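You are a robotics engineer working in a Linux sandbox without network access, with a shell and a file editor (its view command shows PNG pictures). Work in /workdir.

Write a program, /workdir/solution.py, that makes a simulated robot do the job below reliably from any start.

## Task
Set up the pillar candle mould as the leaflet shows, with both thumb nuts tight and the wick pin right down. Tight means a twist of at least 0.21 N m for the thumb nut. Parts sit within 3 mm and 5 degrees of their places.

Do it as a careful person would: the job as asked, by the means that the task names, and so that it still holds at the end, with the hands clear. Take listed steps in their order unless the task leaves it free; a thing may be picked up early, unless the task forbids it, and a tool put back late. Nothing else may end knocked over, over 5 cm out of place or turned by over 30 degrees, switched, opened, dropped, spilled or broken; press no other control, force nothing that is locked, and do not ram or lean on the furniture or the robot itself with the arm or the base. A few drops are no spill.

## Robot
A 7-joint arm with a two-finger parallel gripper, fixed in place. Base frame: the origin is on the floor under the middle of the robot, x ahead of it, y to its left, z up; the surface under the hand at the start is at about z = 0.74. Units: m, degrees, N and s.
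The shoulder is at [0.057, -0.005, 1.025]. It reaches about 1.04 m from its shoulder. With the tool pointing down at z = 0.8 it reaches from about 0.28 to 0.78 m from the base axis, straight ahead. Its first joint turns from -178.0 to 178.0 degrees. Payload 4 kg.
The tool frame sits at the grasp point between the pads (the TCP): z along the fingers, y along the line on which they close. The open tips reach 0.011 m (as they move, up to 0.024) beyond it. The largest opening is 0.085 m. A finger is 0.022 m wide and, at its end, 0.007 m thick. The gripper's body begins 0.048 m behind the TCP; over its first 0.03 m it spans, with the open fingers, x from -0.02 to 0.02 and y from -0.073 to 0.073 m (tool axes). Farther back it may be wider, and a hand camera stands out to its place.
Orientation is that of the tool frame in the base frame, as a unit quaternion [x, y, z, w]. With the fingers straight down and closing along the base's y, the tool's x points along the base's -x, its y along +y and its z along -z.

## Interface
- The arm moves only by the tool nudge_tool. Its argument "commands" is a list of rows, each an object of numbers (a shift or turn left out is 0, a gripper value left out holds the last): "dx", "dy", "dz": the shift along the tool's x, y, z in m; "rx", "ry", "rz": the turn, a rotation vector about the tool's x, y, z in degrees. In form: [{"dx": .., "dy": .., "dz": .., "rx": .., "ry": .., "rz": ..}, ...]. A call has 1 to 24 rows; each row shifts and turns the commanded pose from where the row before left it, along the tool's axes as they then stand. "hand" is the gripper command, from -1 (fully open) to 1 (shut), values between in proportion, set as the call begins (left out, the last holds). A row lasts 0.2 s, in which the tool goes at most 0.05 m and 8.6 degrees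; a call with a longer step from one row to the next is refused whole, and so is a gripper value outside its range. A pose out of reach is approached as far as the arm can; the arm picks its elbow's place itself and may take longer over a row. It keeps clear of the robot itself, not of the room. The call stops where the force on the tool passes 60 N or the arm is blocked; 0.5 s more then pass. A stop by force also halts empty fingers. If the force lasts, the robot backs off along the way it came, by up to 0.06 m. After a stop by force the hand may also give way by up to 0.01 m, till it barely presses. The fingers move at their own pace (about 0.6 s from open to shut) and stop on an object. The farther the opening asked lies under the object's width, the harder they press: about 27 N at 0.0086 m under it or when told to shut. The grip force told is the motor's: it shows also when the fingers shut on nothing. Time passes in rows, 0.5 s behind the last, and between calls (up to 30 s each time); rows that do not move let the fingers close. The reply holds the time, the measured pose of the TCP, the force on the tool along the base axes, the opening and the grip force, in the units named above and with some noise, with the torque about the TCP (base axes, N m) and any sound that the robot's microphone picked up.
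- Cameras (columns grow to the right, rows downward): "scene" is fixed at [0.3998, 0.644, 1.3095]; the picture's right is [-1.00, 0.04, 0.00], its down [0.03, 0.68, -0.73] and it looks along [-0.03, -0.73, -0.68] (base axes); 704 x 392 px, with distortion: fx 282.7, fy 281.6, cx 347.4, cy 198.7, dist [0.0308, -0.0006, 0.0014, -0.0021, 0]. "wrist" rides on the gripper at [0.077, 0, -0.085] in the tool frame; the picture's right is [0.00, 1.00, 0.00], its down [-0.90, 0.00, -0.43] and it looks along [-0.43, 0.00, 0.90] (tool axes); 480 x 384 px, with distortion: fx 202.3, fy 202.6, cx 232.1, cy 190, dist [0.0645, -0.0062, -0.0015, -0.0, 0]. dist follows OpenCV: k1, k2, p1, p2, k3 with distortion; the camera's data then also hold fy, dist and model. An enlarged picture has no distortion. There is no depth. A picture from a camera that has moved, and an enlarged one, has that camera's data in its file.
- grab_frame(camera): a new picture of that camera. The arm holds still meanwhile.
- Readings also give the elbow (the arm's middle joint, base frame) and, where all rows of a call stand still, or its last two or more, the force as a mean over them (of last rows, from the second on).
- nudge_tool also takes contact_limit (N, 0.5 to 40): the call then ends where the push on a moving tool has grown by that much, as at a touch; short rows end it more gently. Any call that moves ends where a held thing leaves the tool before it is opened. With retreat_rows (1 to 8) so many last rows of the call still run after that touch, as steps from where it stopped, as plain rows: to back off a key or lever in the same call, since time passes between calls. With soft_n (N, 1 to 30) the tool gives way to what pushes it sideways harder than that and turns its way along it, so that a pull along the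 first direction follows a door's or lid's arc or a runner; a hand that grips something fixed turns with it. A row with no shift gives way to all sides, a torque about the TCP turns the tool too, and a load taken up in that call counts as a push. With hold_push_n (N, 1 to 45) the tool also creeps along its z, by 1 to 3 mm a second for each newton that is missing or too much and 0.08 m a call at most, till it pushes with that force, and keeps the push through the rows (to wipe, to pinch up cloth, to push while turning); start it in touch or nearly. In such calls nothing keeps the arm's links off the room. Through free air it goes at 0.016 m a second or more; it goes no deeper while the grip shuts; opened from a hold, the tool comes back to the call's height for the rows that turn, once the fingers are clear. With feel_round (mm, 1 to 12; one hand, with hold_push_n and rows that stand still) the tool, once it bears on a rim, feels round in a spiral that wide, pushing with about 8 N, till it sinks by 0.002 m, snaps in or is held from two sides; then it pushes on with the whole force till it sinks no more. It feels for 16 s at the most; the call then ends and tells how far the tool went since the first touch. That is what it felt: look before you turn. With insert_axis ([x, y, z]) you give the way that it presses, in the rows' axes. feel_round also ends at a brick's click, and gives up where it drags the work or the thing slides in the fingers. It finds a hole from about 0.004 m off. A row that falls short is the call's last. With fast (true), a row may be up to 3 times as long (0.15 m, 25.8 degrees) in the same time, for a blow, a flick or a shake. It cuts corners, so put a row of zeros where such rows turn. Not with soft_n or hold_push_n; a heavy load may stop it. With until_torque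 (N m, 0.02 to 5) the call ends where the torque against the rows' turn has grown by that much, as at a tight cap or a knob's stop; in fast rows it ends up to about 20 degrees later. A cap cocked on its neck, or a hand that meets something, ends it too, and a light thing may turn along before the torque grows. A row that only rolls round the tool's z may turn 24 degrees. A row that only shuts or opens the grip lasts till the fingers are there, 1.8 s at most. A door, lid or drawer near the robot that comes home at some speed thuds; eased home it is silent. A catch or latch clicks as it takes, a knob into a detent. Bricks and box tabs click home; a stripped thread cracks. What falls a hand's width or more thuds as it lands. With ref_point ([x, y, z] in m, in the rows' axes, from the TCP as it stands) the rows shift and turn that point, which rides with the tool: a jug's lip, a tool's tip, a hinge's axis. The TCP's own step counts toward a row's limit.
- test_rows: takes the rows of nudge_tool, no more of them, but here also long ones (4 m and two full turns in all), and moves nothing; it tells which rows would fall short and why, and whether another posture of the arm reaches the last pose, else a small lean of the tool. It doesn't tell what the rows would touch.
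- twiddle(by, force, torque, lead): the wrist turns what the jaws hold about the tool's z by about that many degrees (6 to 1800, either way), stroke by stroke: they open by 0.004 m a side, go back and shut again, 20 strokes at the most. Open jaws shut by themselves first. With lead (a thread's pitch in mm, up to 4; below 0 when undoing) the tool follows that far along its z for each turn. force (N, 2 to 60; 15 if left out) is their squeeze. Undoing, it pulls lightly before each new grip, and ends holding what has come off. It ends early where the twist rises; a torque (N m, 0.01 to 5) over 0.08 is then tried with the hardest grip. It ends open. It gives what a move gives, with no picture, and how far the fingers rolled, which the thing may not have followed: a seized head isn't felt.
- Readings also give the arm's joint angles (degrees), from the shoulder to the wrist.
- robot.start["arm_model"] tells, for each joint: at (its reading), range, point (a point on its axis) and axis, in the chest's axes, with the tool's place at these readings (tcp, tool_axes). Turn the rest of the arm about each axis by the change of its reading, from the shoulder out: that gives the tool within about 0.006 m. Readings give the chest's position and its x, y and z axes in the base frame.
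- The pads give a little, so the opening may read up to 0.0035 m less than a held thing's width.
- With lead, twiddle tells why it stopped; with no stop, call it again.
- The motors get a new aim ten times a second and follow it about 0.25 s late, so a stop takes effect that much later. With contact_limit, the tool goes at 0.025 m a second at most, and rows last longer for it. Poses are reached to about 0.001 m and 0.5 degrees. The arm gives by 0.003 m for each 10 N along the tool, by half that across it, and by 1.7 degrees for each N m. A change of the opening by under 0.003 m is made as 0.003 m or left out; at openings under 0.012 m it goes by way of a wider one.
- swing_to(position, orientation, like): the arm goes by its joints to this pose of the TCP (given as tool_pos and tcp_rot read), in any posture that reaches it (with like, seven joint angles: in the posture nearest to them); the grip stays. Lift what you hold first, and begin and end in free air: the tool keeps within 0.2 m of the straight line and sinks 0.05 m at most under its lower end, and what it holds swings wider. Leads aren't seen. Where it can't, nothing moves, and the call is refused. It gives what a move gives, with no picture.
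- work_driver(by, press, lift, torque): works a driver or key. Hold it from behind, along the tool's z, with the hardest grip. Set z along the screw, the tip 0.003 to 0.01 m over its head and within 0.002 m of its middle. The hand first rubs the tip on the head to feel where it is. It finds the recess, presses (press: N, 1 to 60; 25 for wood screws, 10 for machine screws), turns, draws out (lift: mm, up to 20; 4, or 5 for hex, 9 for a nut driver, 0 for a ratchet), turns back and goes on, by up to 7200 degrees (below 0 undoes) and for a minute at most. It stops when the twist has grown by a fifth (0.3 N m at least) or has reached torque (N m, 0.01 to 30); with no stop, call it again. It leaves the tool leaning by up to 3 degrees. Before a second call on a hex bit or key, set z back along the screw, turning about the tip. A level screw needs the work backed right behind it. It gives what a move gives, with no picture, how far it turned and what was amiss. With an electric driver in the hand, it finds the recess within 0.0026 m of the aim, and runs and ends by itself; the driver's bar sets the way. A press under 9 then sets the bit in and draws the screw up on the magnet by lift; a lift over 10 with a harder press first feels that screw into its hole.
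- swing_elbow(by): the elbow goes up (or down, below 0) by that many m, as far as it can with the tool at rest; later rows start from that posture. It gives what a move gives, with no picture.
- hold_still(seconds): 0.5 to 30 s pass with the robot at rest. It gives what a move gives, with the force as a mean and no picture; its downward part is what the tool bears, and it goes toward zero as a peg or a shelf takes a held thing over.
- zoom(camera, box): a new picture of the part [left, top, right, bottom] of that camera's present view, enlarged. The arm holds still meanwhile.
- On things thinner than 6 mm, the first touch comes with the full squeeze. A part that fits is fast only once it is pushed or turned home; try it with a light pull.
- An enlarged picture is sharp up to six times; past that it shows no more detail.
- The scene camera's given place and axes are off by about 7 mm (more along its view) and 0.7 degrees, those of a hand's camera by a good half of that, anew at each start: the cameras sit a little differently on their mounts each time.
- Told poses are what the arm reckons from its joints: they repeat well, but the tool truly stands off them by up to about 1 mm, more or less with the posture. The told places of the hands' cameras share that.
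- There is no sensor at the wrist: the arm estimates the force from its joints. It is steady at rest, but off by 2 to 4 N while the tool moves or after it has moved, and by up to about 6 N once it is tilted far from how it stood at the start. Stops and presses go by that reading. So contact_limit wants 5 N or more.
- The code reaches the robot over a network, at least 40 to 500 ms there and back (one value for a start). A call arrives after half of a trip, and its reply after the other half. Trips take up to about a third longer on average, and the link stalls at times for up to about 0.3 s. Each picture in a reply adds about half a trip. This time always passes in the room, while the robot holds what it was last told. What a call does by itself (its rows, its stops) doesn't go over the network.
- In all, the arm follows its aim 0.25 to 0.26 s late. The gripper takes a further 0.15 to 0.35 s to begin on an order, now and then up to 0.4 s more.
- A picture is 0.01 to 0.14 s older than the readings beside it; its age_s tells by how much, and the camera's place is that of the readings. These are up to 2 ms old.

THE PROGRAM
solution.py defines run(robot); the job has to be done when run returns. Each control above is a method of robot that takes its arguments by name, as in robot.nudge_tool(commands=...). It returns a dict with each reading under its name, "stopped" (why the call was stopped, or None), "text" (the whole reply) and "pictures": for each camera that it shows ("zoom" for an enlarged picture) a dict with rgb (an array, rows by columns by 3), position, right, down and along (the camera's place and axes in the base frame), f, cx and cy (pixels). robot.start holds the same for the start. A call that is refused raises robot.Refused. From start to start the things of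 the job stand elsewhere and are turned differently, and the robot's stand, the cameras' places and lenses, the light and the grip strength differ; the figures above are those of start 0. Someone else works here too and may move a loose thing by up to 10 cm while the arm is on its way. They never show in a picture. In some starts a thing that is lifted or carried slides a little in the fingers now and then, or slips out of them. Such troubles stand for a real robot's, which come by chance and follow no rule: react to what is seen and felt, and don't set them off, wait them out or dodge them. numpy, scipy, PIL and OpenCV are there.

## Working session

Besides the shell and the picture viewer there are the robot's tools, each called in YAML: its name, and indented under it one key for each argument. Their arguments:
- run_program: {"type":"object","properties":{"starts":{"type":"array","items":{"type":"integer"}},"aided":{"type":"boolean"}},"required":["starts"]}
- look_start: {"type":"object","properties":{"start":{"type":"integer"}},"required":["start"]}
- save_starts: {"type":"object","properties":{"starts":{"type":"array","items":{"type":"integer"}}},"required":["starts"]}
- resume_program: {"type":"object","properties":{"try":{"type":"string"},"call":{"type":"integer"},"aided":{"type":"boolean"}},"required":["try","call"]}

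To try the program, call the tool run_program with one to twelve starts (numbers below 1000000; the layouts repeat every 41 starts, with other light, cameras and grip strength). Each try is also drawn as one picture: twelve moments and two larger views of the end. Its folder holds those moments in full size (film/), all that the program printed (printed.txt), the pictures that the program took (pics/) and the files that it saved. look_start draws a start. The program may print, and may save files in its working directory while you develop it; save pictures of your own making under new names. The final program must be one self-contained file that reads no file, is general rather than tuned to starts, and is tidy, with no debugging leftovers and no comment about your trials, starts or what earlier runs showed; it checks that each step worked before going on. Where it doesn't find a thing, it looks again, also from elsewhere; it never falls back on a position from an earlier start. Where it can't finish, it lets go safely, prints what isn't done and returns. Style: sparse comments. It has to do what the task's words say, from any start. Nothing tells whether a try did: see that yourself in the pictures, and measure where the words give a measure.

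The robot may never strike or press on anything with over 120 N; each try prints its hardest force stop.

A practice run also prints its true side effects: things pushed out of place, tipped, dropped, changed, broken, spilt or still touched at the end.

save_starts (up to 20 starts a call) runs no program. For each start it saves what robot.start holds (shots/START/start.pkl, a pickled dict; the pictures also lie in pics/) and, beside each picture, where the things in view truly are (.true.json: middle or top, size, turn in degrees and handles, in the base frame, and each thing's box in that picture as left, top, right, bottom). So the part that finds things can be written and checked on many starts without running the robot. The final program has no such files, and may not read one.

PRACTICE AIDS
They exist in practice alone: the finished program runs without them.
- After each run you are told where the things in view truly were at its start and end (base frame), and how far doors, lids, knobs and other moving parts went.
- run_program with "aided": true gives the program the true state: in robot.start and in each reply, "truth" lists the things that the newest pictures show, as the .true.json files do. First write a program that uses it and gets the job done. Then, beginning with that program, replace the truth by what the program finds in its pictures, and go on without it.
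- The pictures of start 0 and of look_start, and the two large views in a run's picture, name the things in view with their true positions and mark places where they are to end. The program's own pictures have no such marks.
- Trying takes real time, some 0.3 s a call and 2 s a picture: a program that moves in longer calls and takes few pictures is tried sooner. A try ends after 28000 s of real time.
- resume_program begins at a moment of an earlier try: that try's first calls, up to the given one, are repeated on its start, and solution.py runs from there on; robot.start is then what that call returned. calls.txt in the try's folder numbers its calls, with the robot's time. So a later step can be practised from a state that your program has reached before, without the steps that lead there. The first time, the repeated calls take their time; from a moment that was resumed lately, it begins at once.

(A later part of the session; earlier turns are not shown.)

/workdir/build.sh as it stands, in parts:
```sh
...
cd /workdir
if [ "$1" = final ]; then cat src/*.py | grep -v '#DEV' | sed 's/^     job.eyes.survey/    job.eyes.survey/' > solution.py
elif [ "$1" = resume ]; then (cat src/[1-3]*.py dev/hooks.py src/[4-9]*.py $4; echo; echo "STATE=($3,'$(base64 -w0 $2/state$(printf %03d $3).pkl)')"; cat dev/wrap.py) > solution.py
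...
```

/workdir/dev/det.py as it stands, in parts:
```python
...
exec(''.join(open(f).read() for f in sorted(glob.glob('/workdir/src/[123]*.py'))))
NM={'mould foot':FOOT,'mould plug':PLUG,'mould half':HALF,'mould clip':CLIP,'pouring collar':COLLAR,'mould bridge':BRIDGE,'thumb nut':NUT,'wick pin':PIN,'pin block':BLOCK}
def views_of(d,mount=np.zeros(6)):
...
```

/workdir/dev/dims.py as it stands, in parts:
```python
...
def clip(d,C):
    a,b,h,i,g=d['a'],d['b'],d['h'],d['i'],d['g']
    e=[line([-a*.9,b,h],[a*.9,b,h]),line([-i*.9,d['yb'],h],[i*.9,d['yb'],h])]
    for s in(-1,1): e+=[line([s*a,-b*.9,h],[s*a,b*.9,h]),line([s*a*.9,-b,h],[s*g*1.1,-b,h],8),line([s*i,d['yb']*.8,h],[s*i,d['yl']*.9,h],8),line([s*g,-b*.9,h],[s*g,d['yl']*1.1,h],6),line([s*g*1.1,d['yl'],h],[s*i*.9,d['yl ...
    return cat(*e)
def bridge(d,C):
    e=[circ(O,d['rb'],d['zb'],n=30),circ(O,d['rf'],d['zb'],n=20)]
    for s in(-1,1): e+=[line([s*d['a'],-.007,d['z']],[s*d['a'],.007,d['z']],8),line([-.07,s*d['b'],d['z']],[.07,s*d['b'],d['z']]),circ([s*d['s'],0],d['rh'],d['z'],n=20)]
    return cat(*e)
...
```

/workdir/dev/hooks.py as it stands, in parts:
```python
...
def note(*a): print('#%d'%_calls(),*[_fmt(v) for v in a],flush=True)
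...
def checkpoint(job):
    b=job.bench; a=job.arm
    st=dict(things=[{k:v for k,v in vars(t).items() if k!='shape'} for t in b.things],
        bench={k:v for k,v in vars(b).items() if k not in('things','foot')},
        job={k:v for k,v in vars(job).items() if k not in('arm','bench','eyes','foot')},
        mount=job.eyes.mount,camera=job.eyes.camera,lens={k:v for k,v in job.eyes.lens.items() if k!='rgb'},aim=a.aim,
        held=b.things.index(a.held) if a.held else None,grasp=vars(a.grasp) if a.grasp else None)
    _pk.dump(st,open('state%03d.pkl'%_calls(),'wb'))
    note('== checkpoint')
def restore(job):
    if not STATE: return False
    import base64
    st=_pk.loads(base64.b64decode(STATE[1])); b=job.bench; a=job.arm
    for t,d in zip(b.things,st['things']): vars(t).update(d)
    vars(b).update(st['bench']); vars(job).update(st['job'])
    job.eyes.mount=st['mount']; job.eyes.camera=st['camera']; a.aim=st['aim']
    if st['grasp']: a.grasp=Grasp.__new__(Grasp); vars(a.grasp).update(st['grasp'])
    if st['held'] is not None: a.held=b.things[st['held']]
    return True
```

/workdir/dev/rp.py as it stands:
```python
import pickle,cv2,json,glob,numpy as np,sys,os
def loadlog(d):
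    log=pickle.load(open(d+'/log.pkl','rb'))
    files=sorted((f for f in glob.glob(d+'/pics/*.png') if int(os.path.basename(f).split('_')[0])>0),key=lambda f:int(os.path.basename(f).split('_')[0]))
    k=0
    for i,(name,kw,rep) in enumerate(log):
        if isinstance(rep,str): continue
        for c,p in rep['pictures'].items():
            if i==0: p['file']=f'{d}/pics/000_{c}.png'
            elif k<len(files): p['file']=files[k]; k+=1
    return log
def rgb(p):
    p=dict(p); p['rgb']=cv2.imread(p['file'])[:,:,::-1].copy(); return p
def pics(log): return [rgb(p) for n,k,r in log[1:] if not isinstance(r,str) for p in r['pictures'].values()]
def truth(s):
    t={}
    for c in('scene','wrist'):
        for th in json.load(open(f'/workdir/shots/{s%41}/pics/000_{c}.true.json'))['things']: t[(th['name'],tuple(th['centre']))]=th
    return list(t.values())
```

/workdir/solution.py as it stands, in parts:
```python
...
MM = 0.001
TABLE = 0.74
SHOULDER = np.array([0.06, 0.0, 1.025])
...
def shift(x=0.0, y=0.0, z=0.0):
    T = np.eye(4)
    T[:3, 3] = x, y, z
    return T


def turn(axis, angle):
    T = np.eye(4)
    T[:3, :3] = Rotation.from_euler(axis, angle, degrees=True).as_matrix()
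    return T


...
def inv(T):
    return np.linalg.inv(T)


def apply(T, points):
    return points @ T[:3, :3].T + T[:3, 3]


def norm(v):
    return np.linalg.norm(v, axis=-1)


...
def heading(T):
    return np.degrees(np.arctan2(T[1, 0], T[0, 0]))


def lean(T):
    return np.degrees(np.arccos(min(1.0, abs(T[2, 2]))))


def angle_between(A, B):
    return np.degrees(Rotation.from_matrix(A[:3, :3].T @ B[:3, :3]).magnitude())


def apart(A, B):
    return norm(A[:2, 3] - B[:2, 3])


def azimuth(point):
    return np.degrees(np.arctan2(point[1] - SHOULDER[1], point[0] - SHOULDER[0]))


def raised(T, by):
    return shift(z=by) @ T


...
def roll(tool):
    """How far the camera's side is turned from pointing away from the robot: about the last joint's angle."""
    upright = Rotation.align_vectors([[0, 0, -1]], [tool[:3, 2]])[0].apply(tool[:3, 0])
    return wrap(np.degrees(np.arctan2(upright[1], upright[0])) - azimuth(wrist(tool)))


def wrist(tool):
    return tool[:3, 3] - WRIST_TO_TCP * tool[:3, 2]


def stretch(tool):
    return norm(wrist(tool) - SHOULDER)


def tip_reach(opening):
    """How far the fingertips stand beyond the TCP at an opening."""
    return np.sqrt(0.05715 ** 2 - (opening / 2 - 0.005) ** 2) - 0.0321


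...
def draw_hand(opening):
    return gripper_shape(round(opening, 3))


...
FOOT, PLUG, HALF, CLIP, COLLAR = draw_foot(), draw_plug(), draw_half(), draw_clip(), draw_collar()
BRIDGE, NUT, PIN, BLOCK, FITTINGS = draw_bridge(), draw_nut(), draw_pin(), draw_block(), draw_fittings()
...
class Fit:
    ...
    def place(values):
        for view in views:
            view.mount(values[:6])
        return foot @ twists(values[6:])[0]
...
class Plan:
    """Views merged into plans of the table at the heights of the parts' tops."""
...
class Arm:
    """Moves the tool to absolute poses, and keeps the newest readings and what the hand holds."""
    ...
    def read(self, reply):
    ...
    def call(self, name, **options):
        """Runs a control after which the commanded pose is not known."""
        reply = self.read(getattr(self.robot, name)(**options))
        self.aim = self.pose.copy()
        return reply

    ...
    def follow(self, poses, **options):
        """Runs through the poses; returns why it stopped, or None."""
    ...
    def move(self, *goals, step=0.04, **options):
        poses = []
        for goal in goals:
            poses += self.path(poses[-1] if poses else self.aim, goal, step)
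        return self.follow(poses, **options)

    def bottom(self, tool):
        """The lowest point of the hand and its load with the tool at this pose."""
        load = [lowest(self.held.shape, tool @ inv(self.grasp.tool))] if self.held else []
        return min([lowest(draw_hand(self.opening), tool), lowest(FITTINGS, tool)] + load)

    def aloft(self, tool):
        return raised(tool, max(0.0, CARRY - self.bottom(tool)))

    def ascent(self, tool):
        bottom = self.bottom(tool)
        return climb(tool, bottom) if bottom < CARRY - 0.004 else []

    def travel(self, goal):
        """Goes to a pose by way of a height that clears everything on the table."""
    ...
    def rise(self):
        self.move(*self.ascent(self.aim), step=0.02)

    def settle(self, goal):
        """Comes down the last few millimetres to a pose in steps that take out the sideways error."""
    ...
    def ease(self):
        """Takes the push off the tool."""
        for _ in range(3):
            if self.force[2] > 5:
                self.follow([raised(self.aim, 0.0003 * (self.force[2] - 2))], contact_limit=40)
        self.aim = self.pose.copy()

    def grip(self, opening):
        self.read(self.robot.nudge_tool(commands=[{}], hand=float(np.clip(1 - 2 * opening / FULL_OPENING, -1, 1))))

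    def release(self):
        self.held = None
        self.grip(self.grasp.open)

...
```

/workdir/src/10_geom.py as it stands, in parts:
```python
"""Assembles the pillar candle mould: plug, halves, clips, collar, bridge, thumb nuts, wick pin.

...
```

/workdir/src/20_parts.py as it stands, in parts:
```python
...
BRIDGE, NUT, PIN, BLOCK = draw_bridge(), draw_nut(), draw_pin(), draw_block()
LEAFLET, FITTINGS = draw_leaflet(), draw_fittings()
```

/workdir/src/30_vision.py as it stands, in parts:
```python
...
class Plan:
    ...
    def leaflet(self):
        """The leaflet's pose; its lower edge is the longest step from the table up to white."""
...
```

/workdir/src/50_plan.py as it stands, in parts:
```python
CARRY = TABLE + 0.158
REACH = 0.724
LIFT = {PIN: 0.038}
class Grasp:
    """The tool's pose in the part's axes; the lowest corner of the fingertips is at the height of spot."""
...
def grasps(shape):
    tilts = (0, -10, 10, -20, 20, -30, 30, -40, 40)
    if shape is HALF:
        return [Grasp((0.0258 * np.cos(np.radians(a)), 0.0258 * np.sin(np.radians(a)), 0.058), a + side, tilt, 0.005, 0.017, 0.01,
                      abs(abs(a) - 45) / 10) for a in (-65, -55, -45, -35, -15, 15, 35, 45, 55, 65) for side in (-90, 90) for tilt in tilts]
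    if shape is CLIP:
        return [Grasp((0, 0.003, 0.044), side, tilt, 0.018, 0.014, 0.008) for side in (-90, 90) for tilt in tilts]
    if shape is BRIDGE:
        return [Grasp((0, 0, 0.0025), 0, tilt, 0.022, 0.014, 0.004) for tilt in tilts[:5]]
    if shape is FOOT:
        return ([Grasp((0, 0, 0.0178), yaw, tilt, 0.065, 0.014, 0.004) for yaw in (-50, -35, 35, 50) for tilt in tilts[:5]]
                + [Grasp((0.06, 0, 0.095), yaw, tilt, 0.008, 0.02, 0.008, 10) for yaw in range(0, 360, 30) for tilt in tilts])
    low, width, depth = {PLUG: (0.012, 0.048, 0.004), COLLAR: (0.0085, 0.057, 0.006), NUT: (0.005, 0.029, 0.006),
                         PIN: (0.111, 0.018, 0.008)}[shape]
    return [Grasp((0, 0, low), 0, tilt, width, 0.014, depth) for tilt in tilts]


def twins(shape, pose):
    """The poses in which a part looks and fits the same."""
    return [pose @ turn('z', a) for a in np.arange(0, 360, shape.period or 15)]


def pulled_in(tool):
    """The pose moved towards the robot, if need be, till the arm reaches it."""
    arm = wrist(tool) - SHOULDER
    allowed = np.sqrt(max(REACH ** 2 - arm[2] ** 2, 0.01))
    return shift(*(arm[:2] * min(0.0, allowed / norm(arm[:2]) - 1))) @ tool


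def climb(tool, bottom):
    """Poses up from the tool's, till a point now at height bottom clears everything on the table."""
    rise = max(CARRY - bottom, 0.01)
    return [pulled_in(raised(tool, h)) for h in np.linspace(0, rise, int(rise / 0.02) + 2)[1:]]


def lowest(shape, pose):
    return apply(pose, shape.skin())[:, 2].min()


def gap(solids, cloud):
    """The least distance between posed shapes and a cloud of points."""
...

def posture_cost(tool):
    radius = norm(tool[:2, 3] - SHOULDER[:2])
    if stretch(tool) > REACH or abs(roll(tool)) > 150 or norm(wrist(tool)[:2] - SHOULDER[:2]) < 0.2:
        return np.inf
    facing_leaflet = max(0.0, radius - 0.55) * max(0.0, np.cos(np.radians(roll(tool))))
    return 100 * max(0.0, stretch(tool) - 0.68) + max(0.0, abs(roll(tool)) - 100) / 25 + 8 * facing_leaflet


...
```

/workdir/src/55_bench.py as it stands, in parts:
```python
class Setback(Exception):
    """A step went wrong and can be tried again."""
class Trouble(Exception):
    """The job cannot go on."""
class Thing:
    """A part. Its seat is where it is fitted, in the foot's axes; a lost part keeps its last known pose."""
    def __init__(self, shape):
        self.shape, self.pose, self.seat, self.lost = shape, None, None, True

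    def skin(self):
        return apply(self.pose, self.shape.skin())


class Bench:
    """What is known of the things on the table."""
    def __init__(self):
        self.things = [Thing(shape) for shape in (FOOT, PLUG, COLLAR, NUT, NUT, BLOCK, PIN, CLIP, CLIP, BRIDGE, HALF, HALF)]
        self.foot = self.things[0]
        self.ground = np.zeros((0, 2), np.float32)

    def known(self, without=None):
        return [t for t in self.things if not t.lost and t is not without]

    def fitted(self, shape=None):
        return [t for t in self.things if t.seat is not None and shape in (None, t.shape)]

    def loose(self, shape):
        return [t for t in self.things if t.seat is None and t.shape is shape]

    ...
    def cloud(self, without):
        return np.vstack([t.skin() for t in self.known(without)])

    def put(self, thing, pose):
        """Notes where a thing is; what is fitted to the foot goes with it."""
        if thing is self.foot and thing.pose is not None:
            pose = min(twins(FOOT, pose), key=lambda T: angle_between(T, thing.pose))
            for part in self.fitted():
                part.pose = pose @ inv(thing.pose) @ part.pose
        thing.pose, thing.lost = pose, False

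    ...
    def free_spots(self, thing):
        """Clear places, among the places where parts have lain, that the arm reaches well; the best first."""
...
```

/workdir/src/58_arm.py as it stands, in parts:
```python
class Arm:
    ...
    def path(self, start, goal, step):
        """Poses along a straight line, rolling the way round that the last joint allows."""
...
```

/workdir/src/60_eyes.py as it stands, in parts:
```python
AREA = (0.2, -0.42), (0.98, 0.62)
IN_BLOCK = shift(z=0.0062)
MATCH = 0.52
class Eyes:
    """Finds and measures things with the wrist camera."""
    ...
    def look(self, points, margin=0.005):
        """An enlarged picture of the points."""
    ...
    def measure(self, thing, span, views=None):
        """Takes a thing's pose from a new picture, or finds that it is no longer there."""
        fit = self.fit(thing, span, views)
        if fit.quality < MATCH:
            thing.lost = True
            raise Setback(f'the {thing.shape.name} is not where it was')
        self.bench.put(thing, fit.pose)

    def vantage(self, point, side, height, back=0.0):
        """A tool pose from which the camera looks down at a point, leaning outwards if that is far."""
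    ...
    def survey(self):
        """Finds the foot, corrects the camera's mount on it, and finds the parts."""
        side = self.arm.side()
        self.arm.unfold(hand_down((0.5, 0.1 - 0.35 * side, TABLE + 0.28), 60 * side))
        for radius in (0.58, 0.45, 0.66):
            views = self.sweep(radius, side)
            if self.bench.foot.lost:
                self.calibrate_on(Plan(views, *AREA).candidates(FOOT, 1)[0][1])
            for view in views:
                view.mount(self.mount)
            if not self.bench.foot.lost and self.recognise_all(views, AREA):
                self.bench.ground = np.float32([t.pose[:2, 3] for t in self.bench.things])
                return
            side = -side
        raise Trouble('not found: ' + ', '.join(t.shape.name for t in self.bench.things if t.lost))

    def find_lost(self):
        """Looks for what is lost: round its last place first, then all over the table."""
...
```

View /workdir/dev/v.png

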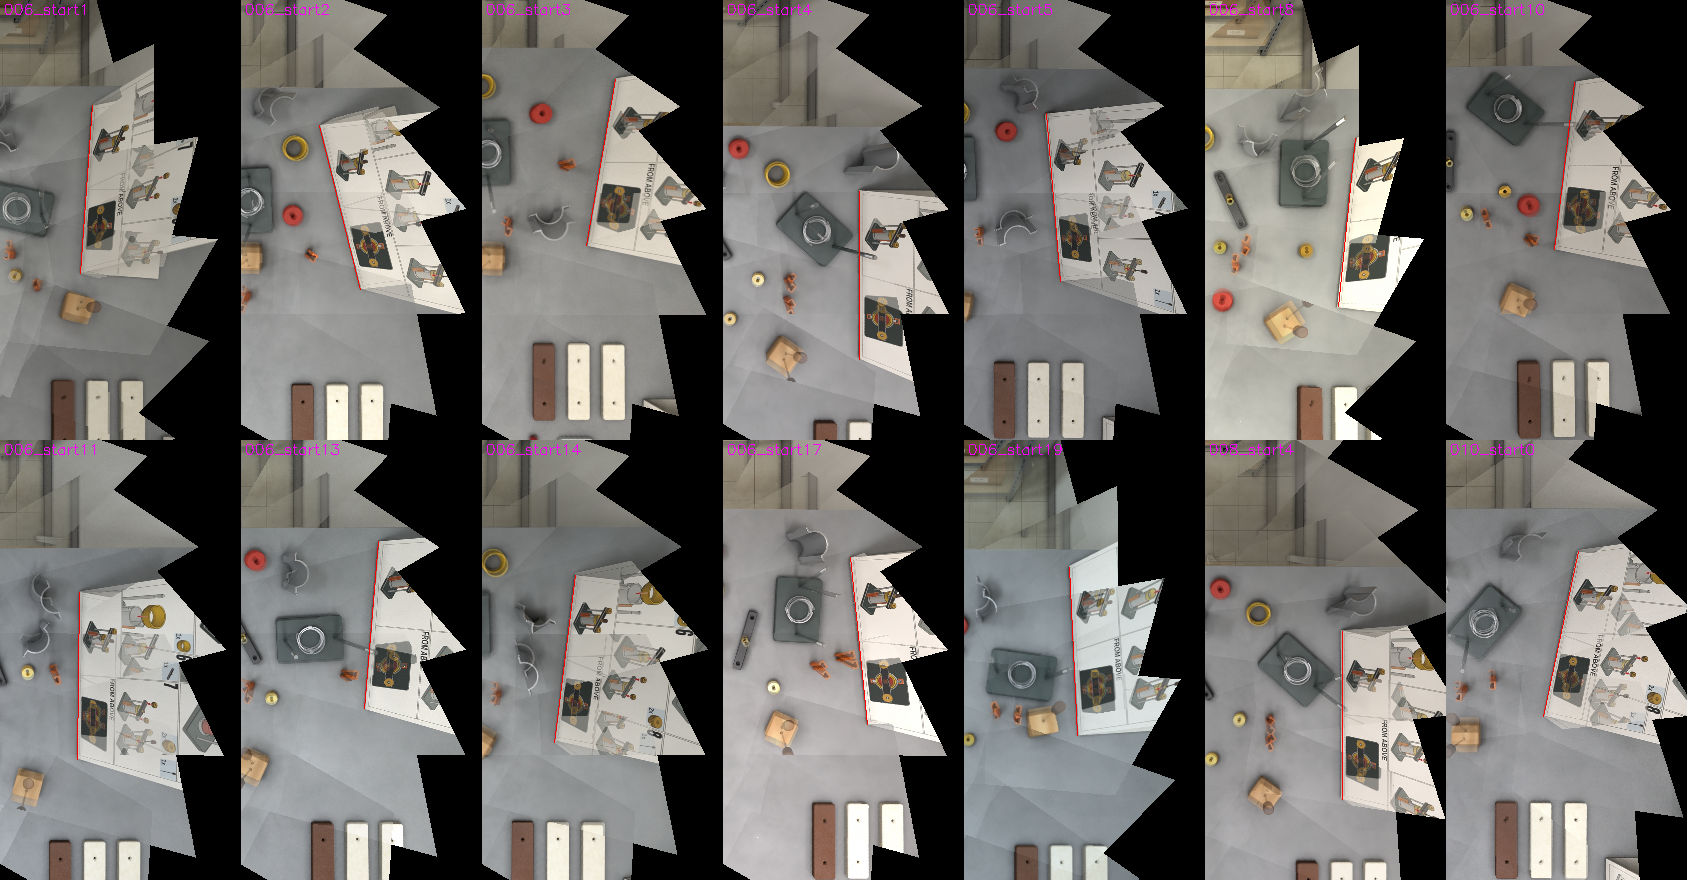

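```bash
cd /workdir && python3 - <<'E'
def sub(f,a,b):
    s=open(f).read(); assert s.count(a)==1,(f,a,s.count(a)); open(f,'w').write(s.replace(a,b))
f='src/50_plan.py'
s=open(f).read()
i=s.index('def posture_cost')
s=s[:i]+'''def posture_cost(tool, spare=1):
    """What a pose costs the arm; spare scales the reserve that is kept from the arm's limits."""
    if stretch(tool) > REACH - 0.005 * spare or abs(roll(tool)) > 155 - 5 * spare or norm(wrist(tool)[:2] - SHOULDER[:2]) < 0.2:
        return np.inf
    return 100 * max(0.0, stretch(tool) - 0.68) + max(0.0, abs(roll(tool)) - 100) / 25


def access_cost(shape, pose, grasp, cloud, lift, spare=1):
    """What it costs to come from above to a part with this grasp and to leave again; inf if that can't be done.

    The part has to go straight up by lift before it is free; with a lift of 0 it is left where it is.
    """
    tool = pose @ grasp.tool
    cost = max(posture_cost(tool, spare), posture_cost(raised(tool, lift or 0.01), spare))
    if not np.isfinite(cost):
        return cost
    hands = [draw_hand(opening) for opening in (grasp.width, grasp.open)]
    if min(lowest(part, tool) for part in hands + [FITTINGS]) < TABLE + 0.0015 * spare:
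        return np.inf
    near = cloud[norm(cloud[:, :2] - tool[:2, 3]) < 0.25]
    way = climb(tool, lowest(shape, pose) if lift else lowest(hands[1], tool))
    room = min(gap([(hands[0], tool)], near), *(gap([(hands[1], T), (FITTINGS, T)], near) for T in [tool] + way))
    swept = gap([(shape, T @ inv(grasp.tool)) for T in way if lift and apart(T, tool) > MM], cloud)
    if room < 0.0015 * spare or swept < 0.003 * spare:
        return np.inf
    return cost + max(0.0, 0.008 - room) * 600


def best_access(shape, poses, grasp, cloud, lift, limit=np.inf, spare=1):
    """The cheapest of the poses to take or leave a part in with this grasp, as (cost, pose)."""
    best = limit, None
    for bound, pose in sorted(((posture_cost(T @ grasp.tool, spare), T) for T in poses), key=lambda entry: entry[0]):
        if bound >= best[0]:
            break
        cost = access_cost(shape, pose, grasp, cloud, lift, spare)
        if cost < best[0]:
            best = cost, pose
    return best


def plan_touch(shape, pose, choices, cloud):
    """The best of the grasps for a part that stays in its place, made out for that very pose."""
    best = np.inf, None
    for grasp in sorted(choices, key=lambda g: g.cost):
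        cost, twin = best_access(shape, twins(shape, pose), grasp, cloud, 0, best[0] - grasp.cost, 0.5)
        if twin is not None:
            grasp.tool = inv(pose) @ twin @ grasp.tool
            best = cost + grasp.cost, grasp
    if best[1] is None:
        raise Trouble(f'the hand cannot get at the {shape.name}')
    return best[1]


def plan_transfer(shape, start, goals, cloud, lift):
    """The best grasp to bring a part to one of the goals, with the twins of start and goal that it is meant for."""
    best = np.inf, None
    for grasp in sorted(grasps(shape), key=lambda g: g.cost):
        taking, source = best_access(shape, twins(shape, start), grasp, cloud, LIFT.get(shape, 0.01), best[0] - grasp.cost)
        if source is not None:
            leaving, goal = best_access(shape, goals, grasp, cloud, lift, best[0] - grasp.cost - taking)
            if goal is not None:
                best = grasp.cost + taking + leaving, (grasp, source, goal)
    note('plan', shape.name, best[0])  #DEV
    return best[1]
'''
s=s.replace('REACH = 0.724','REACH = 0.727')
s=s.replace('''        return ([Grasp((0, 0, 0.0178), yaw, tilt, 0.065, 0.014, 0.004) for yaw in (-50, -35, 35, 50) for tilt in tilts[:5]]
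                + [Grasp((0.06, 0, 0.095), yaw, tilt, 0.008, 0.02, 0.008, 10) for yaw in range(0, 360, 30) for tilt in tilts])
''','''        return [Grasp((0, 0, 0.0178), yaw, tilt, 0.065, 0.014, 0.004) for yaw in (-50, -35, -20, 20, 35, 50) for tilt in tilts[:7]]
''')
s=s.replace('(0, 0, 0.0178), yaw','(0, 0, 0.0178), yaw')
open(f,'w').write(s)

f='src/55_bench.py'
sub(f,'''        self.shape, self.pose, self.seat, self.lost = shape, None, None, True
''','''        self.shape, self.pose, self.seat = shape, None, None
        self.lost, self.finished = True, False
''')
sub(f,'''        self.ground = np.zeros((0, 2), np.float32)
''','''        self.leaflet = Thing(LEAFLET)
        self.ground = None
''')
sub(f,'''for t in self.known(without)])''','''for t in self.known(without) + [self.leaflet]])''')

f='src/60_eyes.py'
sub(f,'''                self.bench.ground = np.float32''','''                self.bench.leaflet.pose = Plan(views, *AREA).leaflet()
                self.bench.ground = np.float32''')
E
cat > src/70_job.py <<'E'


# Where each part goes, in the foot's axes (a nut: where its thread starts), in the leaflet's order.
SEATS = {
    PLUG: [shift(z=0.016)],
    HALF: [turn('z', a) @ shift(x=-0.0002, z=0.020) for a in (0, 180)],
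    CLIP: [turn('z', a) @ shift(y=0.0402, z=0.016) for a in (0, 180)],
    COLLAR: [shift(z=0.0928)],
    BRIDGE: [shift(z=0.1137)],
    NUT: [shift(x=x, z=0.133) for x in (-0.06, 0.06)],
    PIN: [shift(z=0.0263)],
}
# How far over its seat a part first meets the work, and which fitted part it has to be lined up with.
ENTRY = {PLUG: 0.0105, HALF: 0.080, CLIP: 0.084, COLLAR: 0.0072, BRIDGE: 0.0263, NUT: 0.007, PIN: 0.1094}
GUIDE = {CLIP: HALF, COLLAR: HALF, PIN: BRIDGE}
BRIDGE_TOP = 0.1257
PITCH = 1.25
TORQUES = 0.29, 0.29, 0.25, 0.225
STUD_REACH = 0.692


def stud_reach(foot):
    return max(norm((foot @ seat)[:2, 3] - SHOULDER[:2]) for seat in SEATS[NUT])


class Job:
    def __init__(self, robot):
        self.robot, self.arm, self.bench = robot, Arm(robot), Bench()
        self.eyes = Eyes(robot, self.arm, self.bench)
        self.foot = self.bench.foot

    # Taking and leaving

    def reach_for(self, thing, grasp, level=None):
        """Brings the open fingers round a part, looking on the way whether it is still there."""
        arm, eyes = self.arm, self.eyes
        arm.rise()
        arm.grip(grasp.open)
        arm.travel(pulled_in(arm.aloft(thing.pose @ grasp.tool)))
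        eyes.measure(thing, (6, 6, 0, 0, 0, 6))
        tool = thing.pose @ grasp.tool
        hover = (level or thing.skin()[:, 2].max()) + 0.008 - arm.bottom(tool)
        arm.move(*[T for T in arm.ascent(tool)[::-1] if T[2, 3] > tool[2, 3] + hover], pulled_in(raised(tool, hover)))
        eyes.measure(thing, (3, 3, 0, 0, 0, 3))
        tool = thing.pose @ grasp.tool
        arm.move(pulled_in(raised(tool, hover - 0.005)))
        arm.move(raised(tool, 0.0008), step=0.003, contact_limit=8)
        note('down', arm.pose[:3, 3] - tool[:3, 3], arm.force)  #DEV
        if norm(arm.pose[:3, 3] - tool[:3, 3]) > 0.003:
            raise Setback(f'the fingers did not get round the {thing.shape.name}')

    def take_hold(self, thing, grasp, level=None):
        arm = self.arm
        self.reach_for(thing, grasp, level)
        arm.grasp = copy.copy(grasp)
        arm.grip(0)
        note('grip', arm.opening, arm.force)  #DEV
        if abs(arm.opening - grasp.width) > 0.0045:
            thing.lost = True
            arm.release()
            raise Setback(f'the fingers missed the {thing.shape.name}')
        arm.held = thing

    def measure_hold(self):
        """Finds how the part lies in the fingers."""
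        arm, thing = self.arm, self.arm.held
        pivot = arm.pose @ shift(z=tip_reach(arm.opening) - 0.008)
        views = [self.eyes.look(thing.skin(), 0.006)]
        fit = self.eyes.fit(thing, (2, 1, 2, 1.5, 2.5, 1.5), views, pivot)
        if fit.quality < 0.62:
            views = [self.eyes.look(thing.skin(), 0.02)]
            fit = max(fit, self.eyes.fit(thing, (8, 0.5, 10, 1, 20, 1), views, pivot), key=lambda f: f.quality)
        if fit.quality < 0.4:
            raise Setback(f'the {thing.shape.name} has turned in the fingers')
        thing.pose = fit.pose
        arm.grasp.tool = inv(fit.pose) @ arm.pose

    def table_poses(self, thing):
        return [shift(*spot, TABLE) @ turn('z', a) for spot in self.bench.free_spots(thing) for a in range(0, 360, 30)]

    def set_down(self):
        """Stands the held part on a clear place."""
        arm, thing = self.arm, self.arm.held
        _, pose = best_access(thing.shape, self.table_poses(thing), arm.grasp, self.bench.cloud(thing), 0.01, spare=0)
        if pose is None:
            raise Trouble(f'no room to set the {thing.shape.name} down')
        arm.travel(raised(pose, 0.015) @ arm.grasp.tool)
        self.measure_hold()
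        arm.move(raised(pose, 0.008) @ arm.grasp.tool)
        arm.move(raised(pose, -0.004) @ arm.grasp.tool, step=0.002, contact_limit=6)
        arm.release()
        thing.pose = pose
        arm.rise()

    def bring_foot_in(self):
        """Slides the foot a little nearer if the hand cannot stand over both studs."""
        arm, foot = self.arm, self.foot
        cloud = np.vstack([t.skin() for t in self.bench.known(foot) + [self.bench.leaflet] if t.seat is None])
        options = []
        for dx, dy, a in itertools.product(np.arange(-0.12, 0.02, 0.005), np.arange(-0.04, 0.041, 0.01), range(-20, 21, 5)):
            way = apply(turn('z', azimuth(foot.pose[:3, 3])), np.array([dx, dy, 0]))
            goal = shift(*way) @ foot.pose @ turn('z', a)
            if stud_reach(goal) < STUD_REACH - 0.008:
                options.append((norm(way) + abs(a) * MM, way, a))
        for _, way, a in sorted(options, key=lambda option: option[0]):
            if gap([(FOOT, shift(*way * part) @ foot.pose @ turn('z', a * part)) for part in (0.5, 1)], cloud) > 0.008:
                break
        else:
            raise Trouble('the foot is out of reach and there is no room to slide it')
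        note('slide foot', way, a)  #DEV
        studs = foot.skin()[foot.skin()[:, 2] > TABLE + 0.03]
        self.take_hold(foot, plan_touch(FOOT, foot.pose, grasps(FOOT), np.vstack([self.bench.cloud(foot), studs])), TABLE + 0.026)
        arm.move(shift(*way * (1 + 0.003 / norm(way))) @ foot.pose @ turn('z', a) @ inv(foot.pose) @ arm.pose,
                 step=0.002, contact_limit=30)
        arm.move(arm.pose)
        arm.release()
        arm.rise()
        self.eyes.measure(foot, (6, 6, 0, 0, 0, 4))

    # Fitting

    def free_seats(self, shape):
        return [S for S in SEATS[shape]
                if not any(apart(S, t.seat) < 0.01 and (shape is not HALF or angle_between(S, t.seat) < 90)
                           for t in self.bench.fitted(shape))]

    def target(self, shape, seat):
        """A seat's pose, shifted to meet the parts that guide to it as they really stand."""
        goal = self.foot.pose @ seat
        mouth = raised(goal, ENTRY[shape])[:3, 3]
        offsets = [apply(t.pose @ inv(self.foot.pose @ t.seat), mouth) - mouth
                   for t in self.bench.fitted(GUIDE.get(shape, FOOT))]
        return shift(*np.mean(offsets, 0)[:2]) @ goal if offsets else goal

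    def measure_work(self, shape):
        self.eyes.measure(self.foot, (4, 4, 1, 0, 0, 2))
        guides = self.bench.fitted(GUIDE.get(shape, FOOT))
        if guides:
            points = np.vstack([t.skin() for t in guides])
            views = [self.eyes.look(points[points[:, 2] > points[:, 2].max() - 0.012])]
            for guide in guides:
                guide.pose = self.foot.pose @ guide.seat
            for guide in guides:
                fit = self.eyes.fit(guide, (1.5, 1.5, 0, 0, 0, 2), views)
                if fit.quality > MATCH:
                    guide.pose = fit.pose

    def push_home(self, shape, goal):
        """Lowers the held part into its seat, feeling for the way where it catches; tells if it got there."""
        arm = self.arm
        tool = goal @ arm.grasp.tool
        if shape is HALF:
            aside = goal @ shift(x=0.0027) @ arm.grasp.tool
            arm.move(raised(aside, ENTRY[HALF] + 0.003))
            if arm.move(raised(aside, 0.014), step=0.004, contact_limit=8):
                return False
            arm.settle(raised(tool, 0.0075))
            if not arm.move(raised(tool, 0.0045), step=0.002, contact_limit=8):
                arm.settle(raised(tool, 0.001))
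        else:
            arm.settle(raised(tool, ENTRY[shape] + 0.0012))
        for force in (8, 8, 18, 28):
            arm.move(raised(tool, -0.003), step=0.002, contact_limit=force)
            short = arm.pose[2, 3] - tool[2, 3]
            note('in', force, arm.pose[:3, 3] - tool[:3, 3], arm.force)  #DEV
            if short < (0.004 if shape in (PLUG, PIN) else 0.0015):
                if shape in (CLIP, COLLAR, HALF):  #DEV
                    arm.move(raised(tool, -0.006), step=0.001, contact_limit=12)  #DEV
                    note('firm', arm.pose[:3, 3] - tool[:3, 3], arm.force)  #DEV
                    arm.ease()  #DEV
                return True
            if force == 8:
                arm.follow([arm.aim] * 4, hold_push_n=10, feel_round=2.5)
                note('felt', arm.pose[:3, 3] - tool[:3, 3], arm.force, arm.reply['stopped'])  #DEV
                arm.ease()
                tool[:2, 3] = arm.pose[:2, 3]
            if arm.pose[2, 3] - tool[2, 3] > ENTRY[shape] - 0.003:
                return False
        return False

    def insert(self, thing, seat):
        arm, shape = self.arm, thing.shape
        for _ in range(3):
            self.measure_hold()
            self.measure_work(shape)
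            over = raised(self.target(shape, seat), ENTRY[shape] + 0.009) @ arm.grasp.tool
            if access_cost(shape, self.foot.pose @ seat, arm.grasp, self.bench.cloud(thing), ENTRY[shape] + 0.003, 0) == np.inf:
                raise Setback(f'the {shape.name} cannot be fitted as it is held')
            arm.travel(over) if apart(arm.pose, over) > 0.01 else arm.move(over)
            self.measure_hold()
            if self.push_home(shape, self.target(shape, seat)):
                return
            arm.move(raised(arm.aim, over[2, 3] - arm.aim[2, 3]), step=0.004)
            arm.rise()
        raise Setback(f'the {shape.name} does not go into its seat')

    def check_seat(self, thing, seat):
        """Looks whether a part that was let go sits in its place."""
        thing.pose = self.foot.pose @ seat
        self.eyes.measure(thing, (3, 3, 4, 2, 2, 4))
        error = inv(self.foot.pose @ seat) @ thing.pose
        middle = thing.shape.skin().mean(0)
        note('seated', thing.shape.name, error)  #DEV
        if norm(apply(error, middle) - middle) > 0.005 or lean(error) > 4:
            raise Setback(f'the {thing.shape.name} is not in its seat')
        thing.seat = seat

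    def fit_part(self, shape):
        """Fits one part of this shape, or stands it where it can be gripped for that."""
        arm = self.arm
        thing = max(self.bench.loose(shape), key=lambda t: (t is arm.held, apart(t.pose, shift(*SHOULDER))))
        seats = [T for S in self.free_seats(shape) for T in twins(shape, self.foot.pose @ S)]
        cloud = self.bench.cloud(thing)
        if arm.held:
            _, goal = best_access(shape, seats, arm.grasp, cloud, ENTRY[shape] + 0.003)
        else:
            direct = plan_transfer(shape, thing.pose, seats, cloud, ENTRY[shape] + 0.003)
            plan = direct or plan_transfer(shape, thing.pose, self.table_poses(thing), cloud, 0.01)
            if plan is None:
                raise Trouble(f'the {shape.name} cannot be gripped where it is')
            grasp, thing.pose, goal = plan
            goal = goal if direct else None
            self.take_hold(thing, grasp)
            arm.move(raised(arm.aim, LIFT.get(shape, 0.01)), step=0.01)
        if goal is None:
            self.set_down()
            return
        seat = inv(self.foot.pose) @ goal
        arm.travel(pulled_in(arm.aloft(goal @ arm.grasp.tool)))
        self.insert(thing, seat)
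        if shape is NUT:
            arm.held, thing.seat = None, seat
            self.run_down(thing)
        else:
            arm.release()
            arm.move(pulled_in(raised(arm.aim, 0.04)), step=0.01)
            self.check_seat(thing, seat)

    # Finishing a fitted part

    def press(self, thing):
        """Presses on the top of the plug or the pin with the fingertips, which also tells how high it stands."""
        arm, shape = self.arm, thing.shape
        top = np.array([0, 0, shape.levels[-1]])
        home = self.foot.pose @ thing.seat
        home[:2, 3] = apply(thing.pose, top)[:2]
        opening = 0.02 if shape is PLUG else 0.0
        tool = home @ plan_touch(shape, home, [Grasp(top, 0, tilt, opening, 0, 0) for tilt in (0, -8, 8, -16, 16)],
                                 self.bench.cloud(thing)).tool
        arm.grip(opening)
        arm.travel(raised(tool, 0.016)) if angle_between(arm.pose, tool) > 5 or apart(arm.pose, tool) > 0.01 else None
        arm.move(raised(tool, 0.008))
        for options in ({'contact_limit': 25}, {'contact_limit': 40}, {'hold_push_n': 45}):
            if 'contact_limit' in options:
                arm.move(raised(tool, -0.016), step=0.001, **options)
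            else:
                arm.follow([arm.aim] * 12, **options)
            proud = arm.pose[2, 3] - tool[2, 3]
            note('pressed', proud * 1000, arm.force)  #DEV
            arm.move(raised(tool, max(proud, 0) + 0.002), step=0.004)
            if proud < -0.0004:
                break
        arm.move(raised(tool, 0.016))
        if proud > 0.001:
            raise Setback(f'the {shape.name} is not right down')

    def misfit(self, thing):
        """Looks from above how far a fitted part is shifted or turned, as a share of what is allowed."""
        self.eyes.measure(thing, (3, 3, 0, 0, 0, 7))
        error = inv(self.foot.pose @ thing.seat) @ thing.pose
        note('misfit', thing.shape.name, error)  #DEV
        return max(norm(error[:2, 3]) / 0.003, abs(heading(error)) / 5)

    def view_work(self):
        side = np.clip(roll(self.arm.pose), -130, 130)
        self.arm.travel(self.eyes.vantage(self.foot.pose[:3, 3], side, 0.18))
        self.eyes.measure(self.foot, (4, 4, 1, 0, 0, 2))

    def square(self, thing):
        """Sets a half or a clip right in its place, where it has some play."""
        arm = self.arm
        for limit in (0.45, 0.6, 0.9):
            self.view_work()
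            if self.misfit(thing) < limit:
                return
            grasp = plan_touch(thing.shape, thing.pose, grasps(thing.shape), self.bench.cloud(thing))
            self.take_hold(thing, grasp)
            goal = self.foot.pose @ thing.seat @ grasp.tool
            arm.move(raised(goal, arm.pose[2, 3] - goal[2, 3]), step=0.001, contact_limit=10)
            arm.release()
            thing.pose = self.foot.pose @ thing.seat
        self.view_work()
        if self.misfit(thing) > 1:
            print(f'A {thing.shape.name} stays askew.')

    def slack(self, nut):
        """Looks how far a nut stands over the bridge."""
        self.eyes.measure(nut, (2, 2, 4, 0, 0, 0))
        note('slack', inv(self.foot.pose) @ nut.pose)  #DEV
        return nut.pose[2, 3] - self.foot.pose[2, 3] - BRIDGE_TOP

    def run_down(self, nut):
        """Spins a nut down to just over the bridge, which would rock on the collar if one side were pressed."""
        left = (nut.seat[2, 3] - BRIDGE_TOP) / MM / PITCH * 360
        for _ in range(8):
            reply = self.arm.call('twiddle', by=min(1800, left), lead=PITCH)
            note('twiddle', reply['stopped'], reply['fingers rolled'], reply['strokes'], self.arm.pose[:3, 3] - nut.pose[:3, 3])  #DEV
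            left -= reply['fingers rolled']
            nut.pose = raised(nut.pose, -reply['fingers rolled'] / 360 * PITCH * MM)
            slack = self.slack(nut)
            if left < 30 or reply['stopped']:
                if slack < 0.0018:
                    return
                left = (slack / MM - 0.8) / PITCH * 360
        raise Trouble('a thumb nut does not run down its stud')

    def tighten(self, nut):
        arm = self.arm
        if apart(arm.pose, nut.pose) > 0.003 or arm.pose[2, 3] > nut.pose[2, 3] + 0.032:
            self.reach_for(nut, plan_touch(NUT, nut.pose, grasps(NUT)[:1], self.bench.cloud(nut)))
        for torque in TORQUES:
            reply = arm.call('twiddle', by=720, lead=PITCH, torque=torque)
            note('tighten', reply['stopped'], reply['fingers rolled'], reply['strokes'], arm.reply['text'].split('\n')[-1])  #DEV
            if 'torque asked for' in (reply['stopped'] or ''):
                break
        else:
            raise Trouble('a thumb nut does not get tight')
        if self.slack(nut) > 0.0025:
            raise Trouble('a thumb nut is stuck short of the bridge')

    # The whole

    def next_step(self):
        """Does the next thing that is due; tells if there was one."""
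        if self.bench.ground is None:
            self.eyes.survey()
            return True
        self.eyes.find_lost()
        if stud_reach(self.foot.pose) > STUD_REACH and not self.bench.fitted():
            self.bring_foot_in()
            return True
        finish = {PLUG: self.press, HALF: self.square, CLIP: self.square, NUT: self.tighten, PIN: self.press}
        for shape in SEATS:
            if self.bench.loose(shape):
                self.fit_part(shape)
                return True
            due = [t for t in self.bench.fitted(shape) if shape in finish and not t.finished]
            if due:
                thing = min(due, key=lambda t: apart(t.pose, self.arm.pose))
                finish[shape](thing)
                thing.finished = True
                return True
        return False

    def assemble(self):
        for _ in range(25):
            try:
                checkpoint(self)  #DEV
                while self.next_step():
                    checkpoint(self)  #DEV
                    pass
                return
            except Setback as setback:
                print(f'Trying again: {setback}.')
                note('SETBACK', setback)  #DEV
        raise Trouble('too many setbacks')

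    def withdraw(self):
        if self.arm.held:
            self.set_down()
        self.arm.rise()
        self.arm.move(pulled_in(raised(self.arm.aim, 0.06)))


def run(robot):
    job = Job(robot)
    restore(job)  #DEV
    try:
        job.assemble()
        print('The mould is set up.')
    except Trouble as trouble:
        print(f'Stopped: {trouble}.')
    job.withdraw()
E
python3 - <<'E'
f='/workdir/dev/hooks.py'
s=open(f).read()
s=s.replace("if k not in('things','foot')},","if k not in('things','foot','leaflet')},leaflet=b.leaflet.pose,")
s=s.replace("if k not in('arm','bench','eyes','foot')}","if k not in('robot','arm','bench','eyes','foot')}")
s=s.replace("vars(b).update(st['bench']);","vars(b).update(st['bench']); b.leaflet.pose=st['leaflet'];")
open(f,'w').write(s)
E
sed -i "s/ | sed 's\/^     job.eyes.survey\/    job.eyes.survey\/'//" build.sh; cat build.sh; ./build.sh; python3 -m pyflakes solution.py 2>&1 | head
```

```text
#!/bin/bash
# build.sh final | build.sh [extra.py] | build.sh resume RUNDIR CALL [extra.py]
cd /workdir
if [ "$1" = final ]; then cat src/*.py | grep -v '#DEV' > solution.py
elif [ "$1" = resume ]; then (cat src/[1-3]*.py dev/hooks.py src/[4-9]*.py $4; echo; echo "STATE=($3,'$(base64 -w0 $2/state$(printf %03d $3).pkl)')"; cat dev/wrap.py) > solution.py
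else cat src/[1-3]*.py dev/hooks.py src/[4-9]*.py $1 dev/wrap.py > solution.py; fi
python3 -m py_compile solution.py
python3.13: No module named pyflakes
```

```bash
cd /workdir && cat > dev/t_plan.py <<'E'
import sys; sys.path.insert(0,'/workdir/dev')
from rp import *
import time
exec(''.join(open(f).read() for f in sorted(glob.glob('/workdir/src/*.py'))))
def note(*a): note.last=a
NM={'mould foot':FOOT,'mould plug':PLUG,'mould half':HALF,'mould clip':CLIP,'pouring collar':COLLAR,'mould bridge':BRIDGE,'thumb nut':NUT,'wick pin':PIN,'pin block':BLOCK}
LF={1:(.716,.176,-4),2:(.748,.131,14),3:(.798,.244,-10),4:(.841,-.038,0),5:(.724,.156,5),8:(.855,.094,-6),10:(.796,.235,-7),11:(.696,.06,-1),13:(.826,.187,-5),14:(.708,.102,-7),17:(.84,.147,6),19:(.774,.121,3),0:(.788,.165,-12)}
def tpose(th):
    T=shift(*th['centre'][:2],TABLE)@turn('z',th['yaw'])
    return T@shift(-0.0139) if th['name']=='mould half' else T@IN_BLOCK if th['name']=='wick pin' else T
for s in map(int,sys.argv[1:]):
    b=Bench(); tr=[t for t in truth(s) if t['name'] in NM]
    for t in tr:
        th=next(x for x in b.things if x.lost and x.shape is NM[t['name']]); b.put(th,tpose(t))
    l=LF.get(s,(1.2,0,0)); b.leaflet.pose=shift(l[0],l[1],TABLE)@turn('z',l[2])@turn('y',30)
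    b.ground=np.float32([t.pose[:2,3] for t in b.known()])
    job=Job.__new__(Job); job.bench=b; job.foot=b.foot
    out=f'{s}: stud {stud_reach(b.foot.pose):.3f}'; t0=time.time()
    if stud_reach(b.foot.pose)>STUD_REACH:
        class A: pass
        def th(foot,g,l): raise StopIteration(g)
        job.take_hold=th; job.arm=None
        try: job.bring_foot_in()
        except StopIteration as e:
            _,way,a=note.last; out+=f' slide {(way*1000).round()} {a} c{e.value.cost:.1f}'; b.foot.pose=shift(*way)@b.foot.pose@turn('z',a)
        except Trouble as e: out+=' '+str(e)
    for shape in SEATS:
        while [t for t in b.loose(shape) if not t.lost]:
            thing=max((t for t in b.loose(shape) if not t.lost),key=lambda t:apart(t.pose,shift(*SHOULDER)))
            seats=[T for S in job.free_seats(shape) for T in twins(shape,b.foot.pose@S)]; cloud=b.cloud(thing)
            p=plan_transfer(shape,thing.pose,seats,cloud,ENTRY[shape]+0.003); out+=f' | {shape.name} {note.last[2]:.1f}'
            if p is None:
                p=plan_transfer(shape,thing.pose,job.table_poses(thing),cloud,0.01); out+=f' RE{note.last[2]:.1f}'
                if p is None: thing.seat=job.free_seats(shape)[0]; thing.pose=b.foot.pose@thing.seat
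                else: thing.pose=p[2]
                continue
            out+=f' t{lean(p[0].tool):.0f}' if lean(p[0].tool)>1 else ''
            thing.pose=p[2]; thing.seat=inv(b.foot.pose)@p[2]
            if shape is NUT: thing.pose=raised(thing.pose,-0.0073)
        for thing in b.fitted(shape):
          try:
            if shape in(PLUG,PIN):
                g=plan_touch(shape,thing.pose,[Grasp((0,0,shape.levels[-1]),0,tilt,0.02*(shape is PLUG),0,0) for tilt in (0,-8,8,-16,16)],b.cloud(thing)); out+=f' p{lean(g.tool):.0f}'
            if shape in(HALF,CLIP,NUT):
                g=plan_touch(shape,thing.pose,grasps(shape)[:1 if shape is NUT else None],b.cloud(thing)); out+=f' s{lean(g.tool):.0f}'
          except Trouble as e: out+=' TROUBLE'
    print(out,f'{time.time()-t0:.0f}s',flush=True)
E
python3 dev/t_plan.py $(seq 0 19)
```

```text
0: stud 0.624 | plug 3.5 p0 | half 1.2 t10 | half 1.0 s0 s0 | clip 3.0 | clip 3.6 s0 s0 | collar 3.6 | bridge 2.7 | nut 0.0 | nut 0.0 s0 s0 | pin 3.5 p0 3s
1: stud 0.555 | plug 3.5 p0 | half 0.0 | half 1.0 s0 s0 | clip 3.0 | clip 3.4 s0 s0 | collar 3.6 | bridge 4.7 t10 | nut 0.0 | nut 0.0 s0 s0 | pin 3.5 p0 3s
2: stud 0.499 | plug 3.5 p0 | half 0.0 | half 2.0 s0 s0 | clip 3.0 | clip 9.5 t40 s0 s0 | collar 3.6 | bridge inf REinf | nut 0.0 | nut 0.0 s0 s0 | pin 3.5 p0 3s
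3: stud 0.554 | plug 4.0 p0 | half 0.0 | half 1.0 s0 s0 | clip 3.8 | clip 4.8 s0 s0 | collar 3.6 | bridge inf REinf | nut 0.0 | nut 0.0 s0 s0 | pin 3.5 p0 3s
4: stud 0.708 slide [-25.  -3.   0.] 0 c0.0 | plug 3.5 p0 | half 6.5 t20 | half 1.1 s0 s0 | clip 4.4 | clip 5.2 s0 s0 | collar 3.6 | bridge 2.7 | nut 0.0 | nut 1.2 t10 s0 s0 | pin 4.0 t10 p0 3s
5: stud 0.500 | plug 3.5 p0 | half 1.2 t10 | half 1.0 s0 s0 | clip 3.0 | clip 5.5 t10 s0 s0 | collar 3.6 | bridge 2.7 | nut 0.0 | nut 0.0 s0 s0 | pin 3.5 p0 3s
6: stud 0.616 | plug 3.5 p0 | half 0.5 | half 1.0 s0 s0 | clip 3.4 | clip inf RE0.0 | clip 3.2 s0 s0 | collar 3.6 | bridge 2.7 | nut 0.0 | nut 0.0 s0 s0 | pin 3.7 p0 3s
7: stud 0.620 | plug 3.5 p0 | half 1.2 t10 | half 1.0 s0 s0 | clip 3.0 | clip 3.0 s0 s0 | collar 3.6 | bridge 2.7 | nut 0.0 | nut 0.0 s0 s0 | pin 3.5 p0 3s
Still running in the background as job /tmp/bash_jobs.1000/3309f4ec0308 (pid 2959).
```

```bash
cd /workdir && kill -- -$(cat /tmp/bash_jobs.1000/3309f4ec0308/pid); python3 - <<'E'
import re
s=open('dev/t_plan.py').read()
s=s.replace("                if p is None: thing.seat","                if p is None or out.count('RE')>3: thing.seat")
open('dev/t_plan.py','w').write(s)
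E
timeout 400 python3 dev/t_plan.py $(seq 8 19)
```

```text
8: stud 0.727 slide [-31. -52.   0.] 0 c0.0 | plug 3.5 p0 | half 2.6 t10 | half 3.6 t10 s0 s0 | clip 4.9 | clip inf RE0.0 | clip inf RE0.0 | clip inf RE0.0 | clip inf RE0.0 s0 s0 | collar 3.6 | bridge 3.6 | nut 0.2 | nut 1.2 t10 s0 s0 | pin 4.0 t10 p8 4s
9: stud 0.562 | plug 3.5 p0 | half 0.0 | half 1.0 s0 s0 | clip 3.0 | clip 4.7 s0 s0 | collar 4.3 t10 | bridge 2.7 | nut 0.0 | nut 0.0 s0 s0 | pin 3.5 p0 3s
10: stud 0.713 slide [-13.  -8.   0.] -15 c0.0 | plug 3.7 p0 | half 1.0 | half 3.9 t10 s0 s0 | clip 4.9 | clip inf RE0.0 | clip inf RE0.0 | clip inf RE0.0 | clip inf RE0.0 TROUBLE s0 | collar 4.3 t10 | bridge 5.1 | nut 1.2 t10 | nut 1.2 t10 s0 s0 | pin 4.8 t10 p8 4s
11: stud 0.428 | plug 3.5 p0 | half 0.0 | half 1.0 s0 s0 | clip 3.0 | clip 8.2 t30 s0 s0 | collar 3.6 | bridge 2.7 | nut 0.0 | nut 0.0 s0 s0 | pin 3.5 p0 3s
12: stud 0.606 | plug 3.5 p0 | half 0.0 | half 1.0 s0 s0 | clip 3.0 | clip 4.8 s0 s0 | collar 4.1 | bridge 5.1 t20 | nut 0.0 | nut 0.0 s0 s0 | pin 4.0 t10 p0 4s
13: stud 0.686 | plug 3.5 p0 | half 0.0 | half 1.0 s0 s0 | clip 5.9 | clip 3.0 s0 s0 | collar 3.6 | bridge 2.7 | nut 0.0 | nut 1.2 t10 s0 s0 | pin 4.0 t10 p0 3s
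14: stud 0.477 | plug 3.5 p0 | half 0.0 | half 1.0 s0 s0 | clip 3.0 | clip 6.7 t20 s0 s0 | collar 3.6 | bridge 3.7 t10 | nut 0.0 | nut 0.0 s0 s0 | pin 3.5 p0 3s
15: stud 0.451 | plug 3.5 p0 | half 0.0 | half 1.0 s0 s0 | clip 3.0 | clip 5.6 t10 s0 s0 | collar 3.6 | bridge inf REinf | nut 0.0 | nut 0.0 s0 s0 | pin 3.5 p0 3s
16: stud 0.601 | plug 3.5 p0 | half 1.2 t10 | half 1.0 s0 s0 | clip 3.0 | clip 3.4 s0 s0 | collar 3.6 | bridge 2.7 | nut 0.0 | nut 0.0 s0 s0 | pin 3.5 p0 3s
17: stud 0.688 | plug 3.5 p0 | half 4.1 t20 | half 2.3 s0 s0 | clip inf RE2.3 | clip inf RE0.3 | clip 4.1 | clip inf RE0.0 | clip inf RE0.0 s0 s0 | collar 3.7 | bridge 3.7 t10 | nut 0.0 | nut 1.2 t10 s0 s0 | pin 4.0 t10 p8 4s
18: stud 0.585 | plug 3.5 p0 | half 1.2 t10 | half 1.0 s0 s0 | clip 3.0 | clip inf RE2.5 | clip 3.0 s0 s0 | collar 3.6 | bridge 2.7 | nut 0.0 | nut 0.0 s0 s0 | pin 4.0 t10 p0 4s
19: stud 0.638 | plug 3.5 p0 | half 0.0 | half 1.4 s0 s0 | clip 3.0 | clip 3.0 s0 s0 | collar 3.6 | bridge 2.7 | nut 0.0 | nut 0.0 s0 s0 | pin 3.5 p0 4s
```

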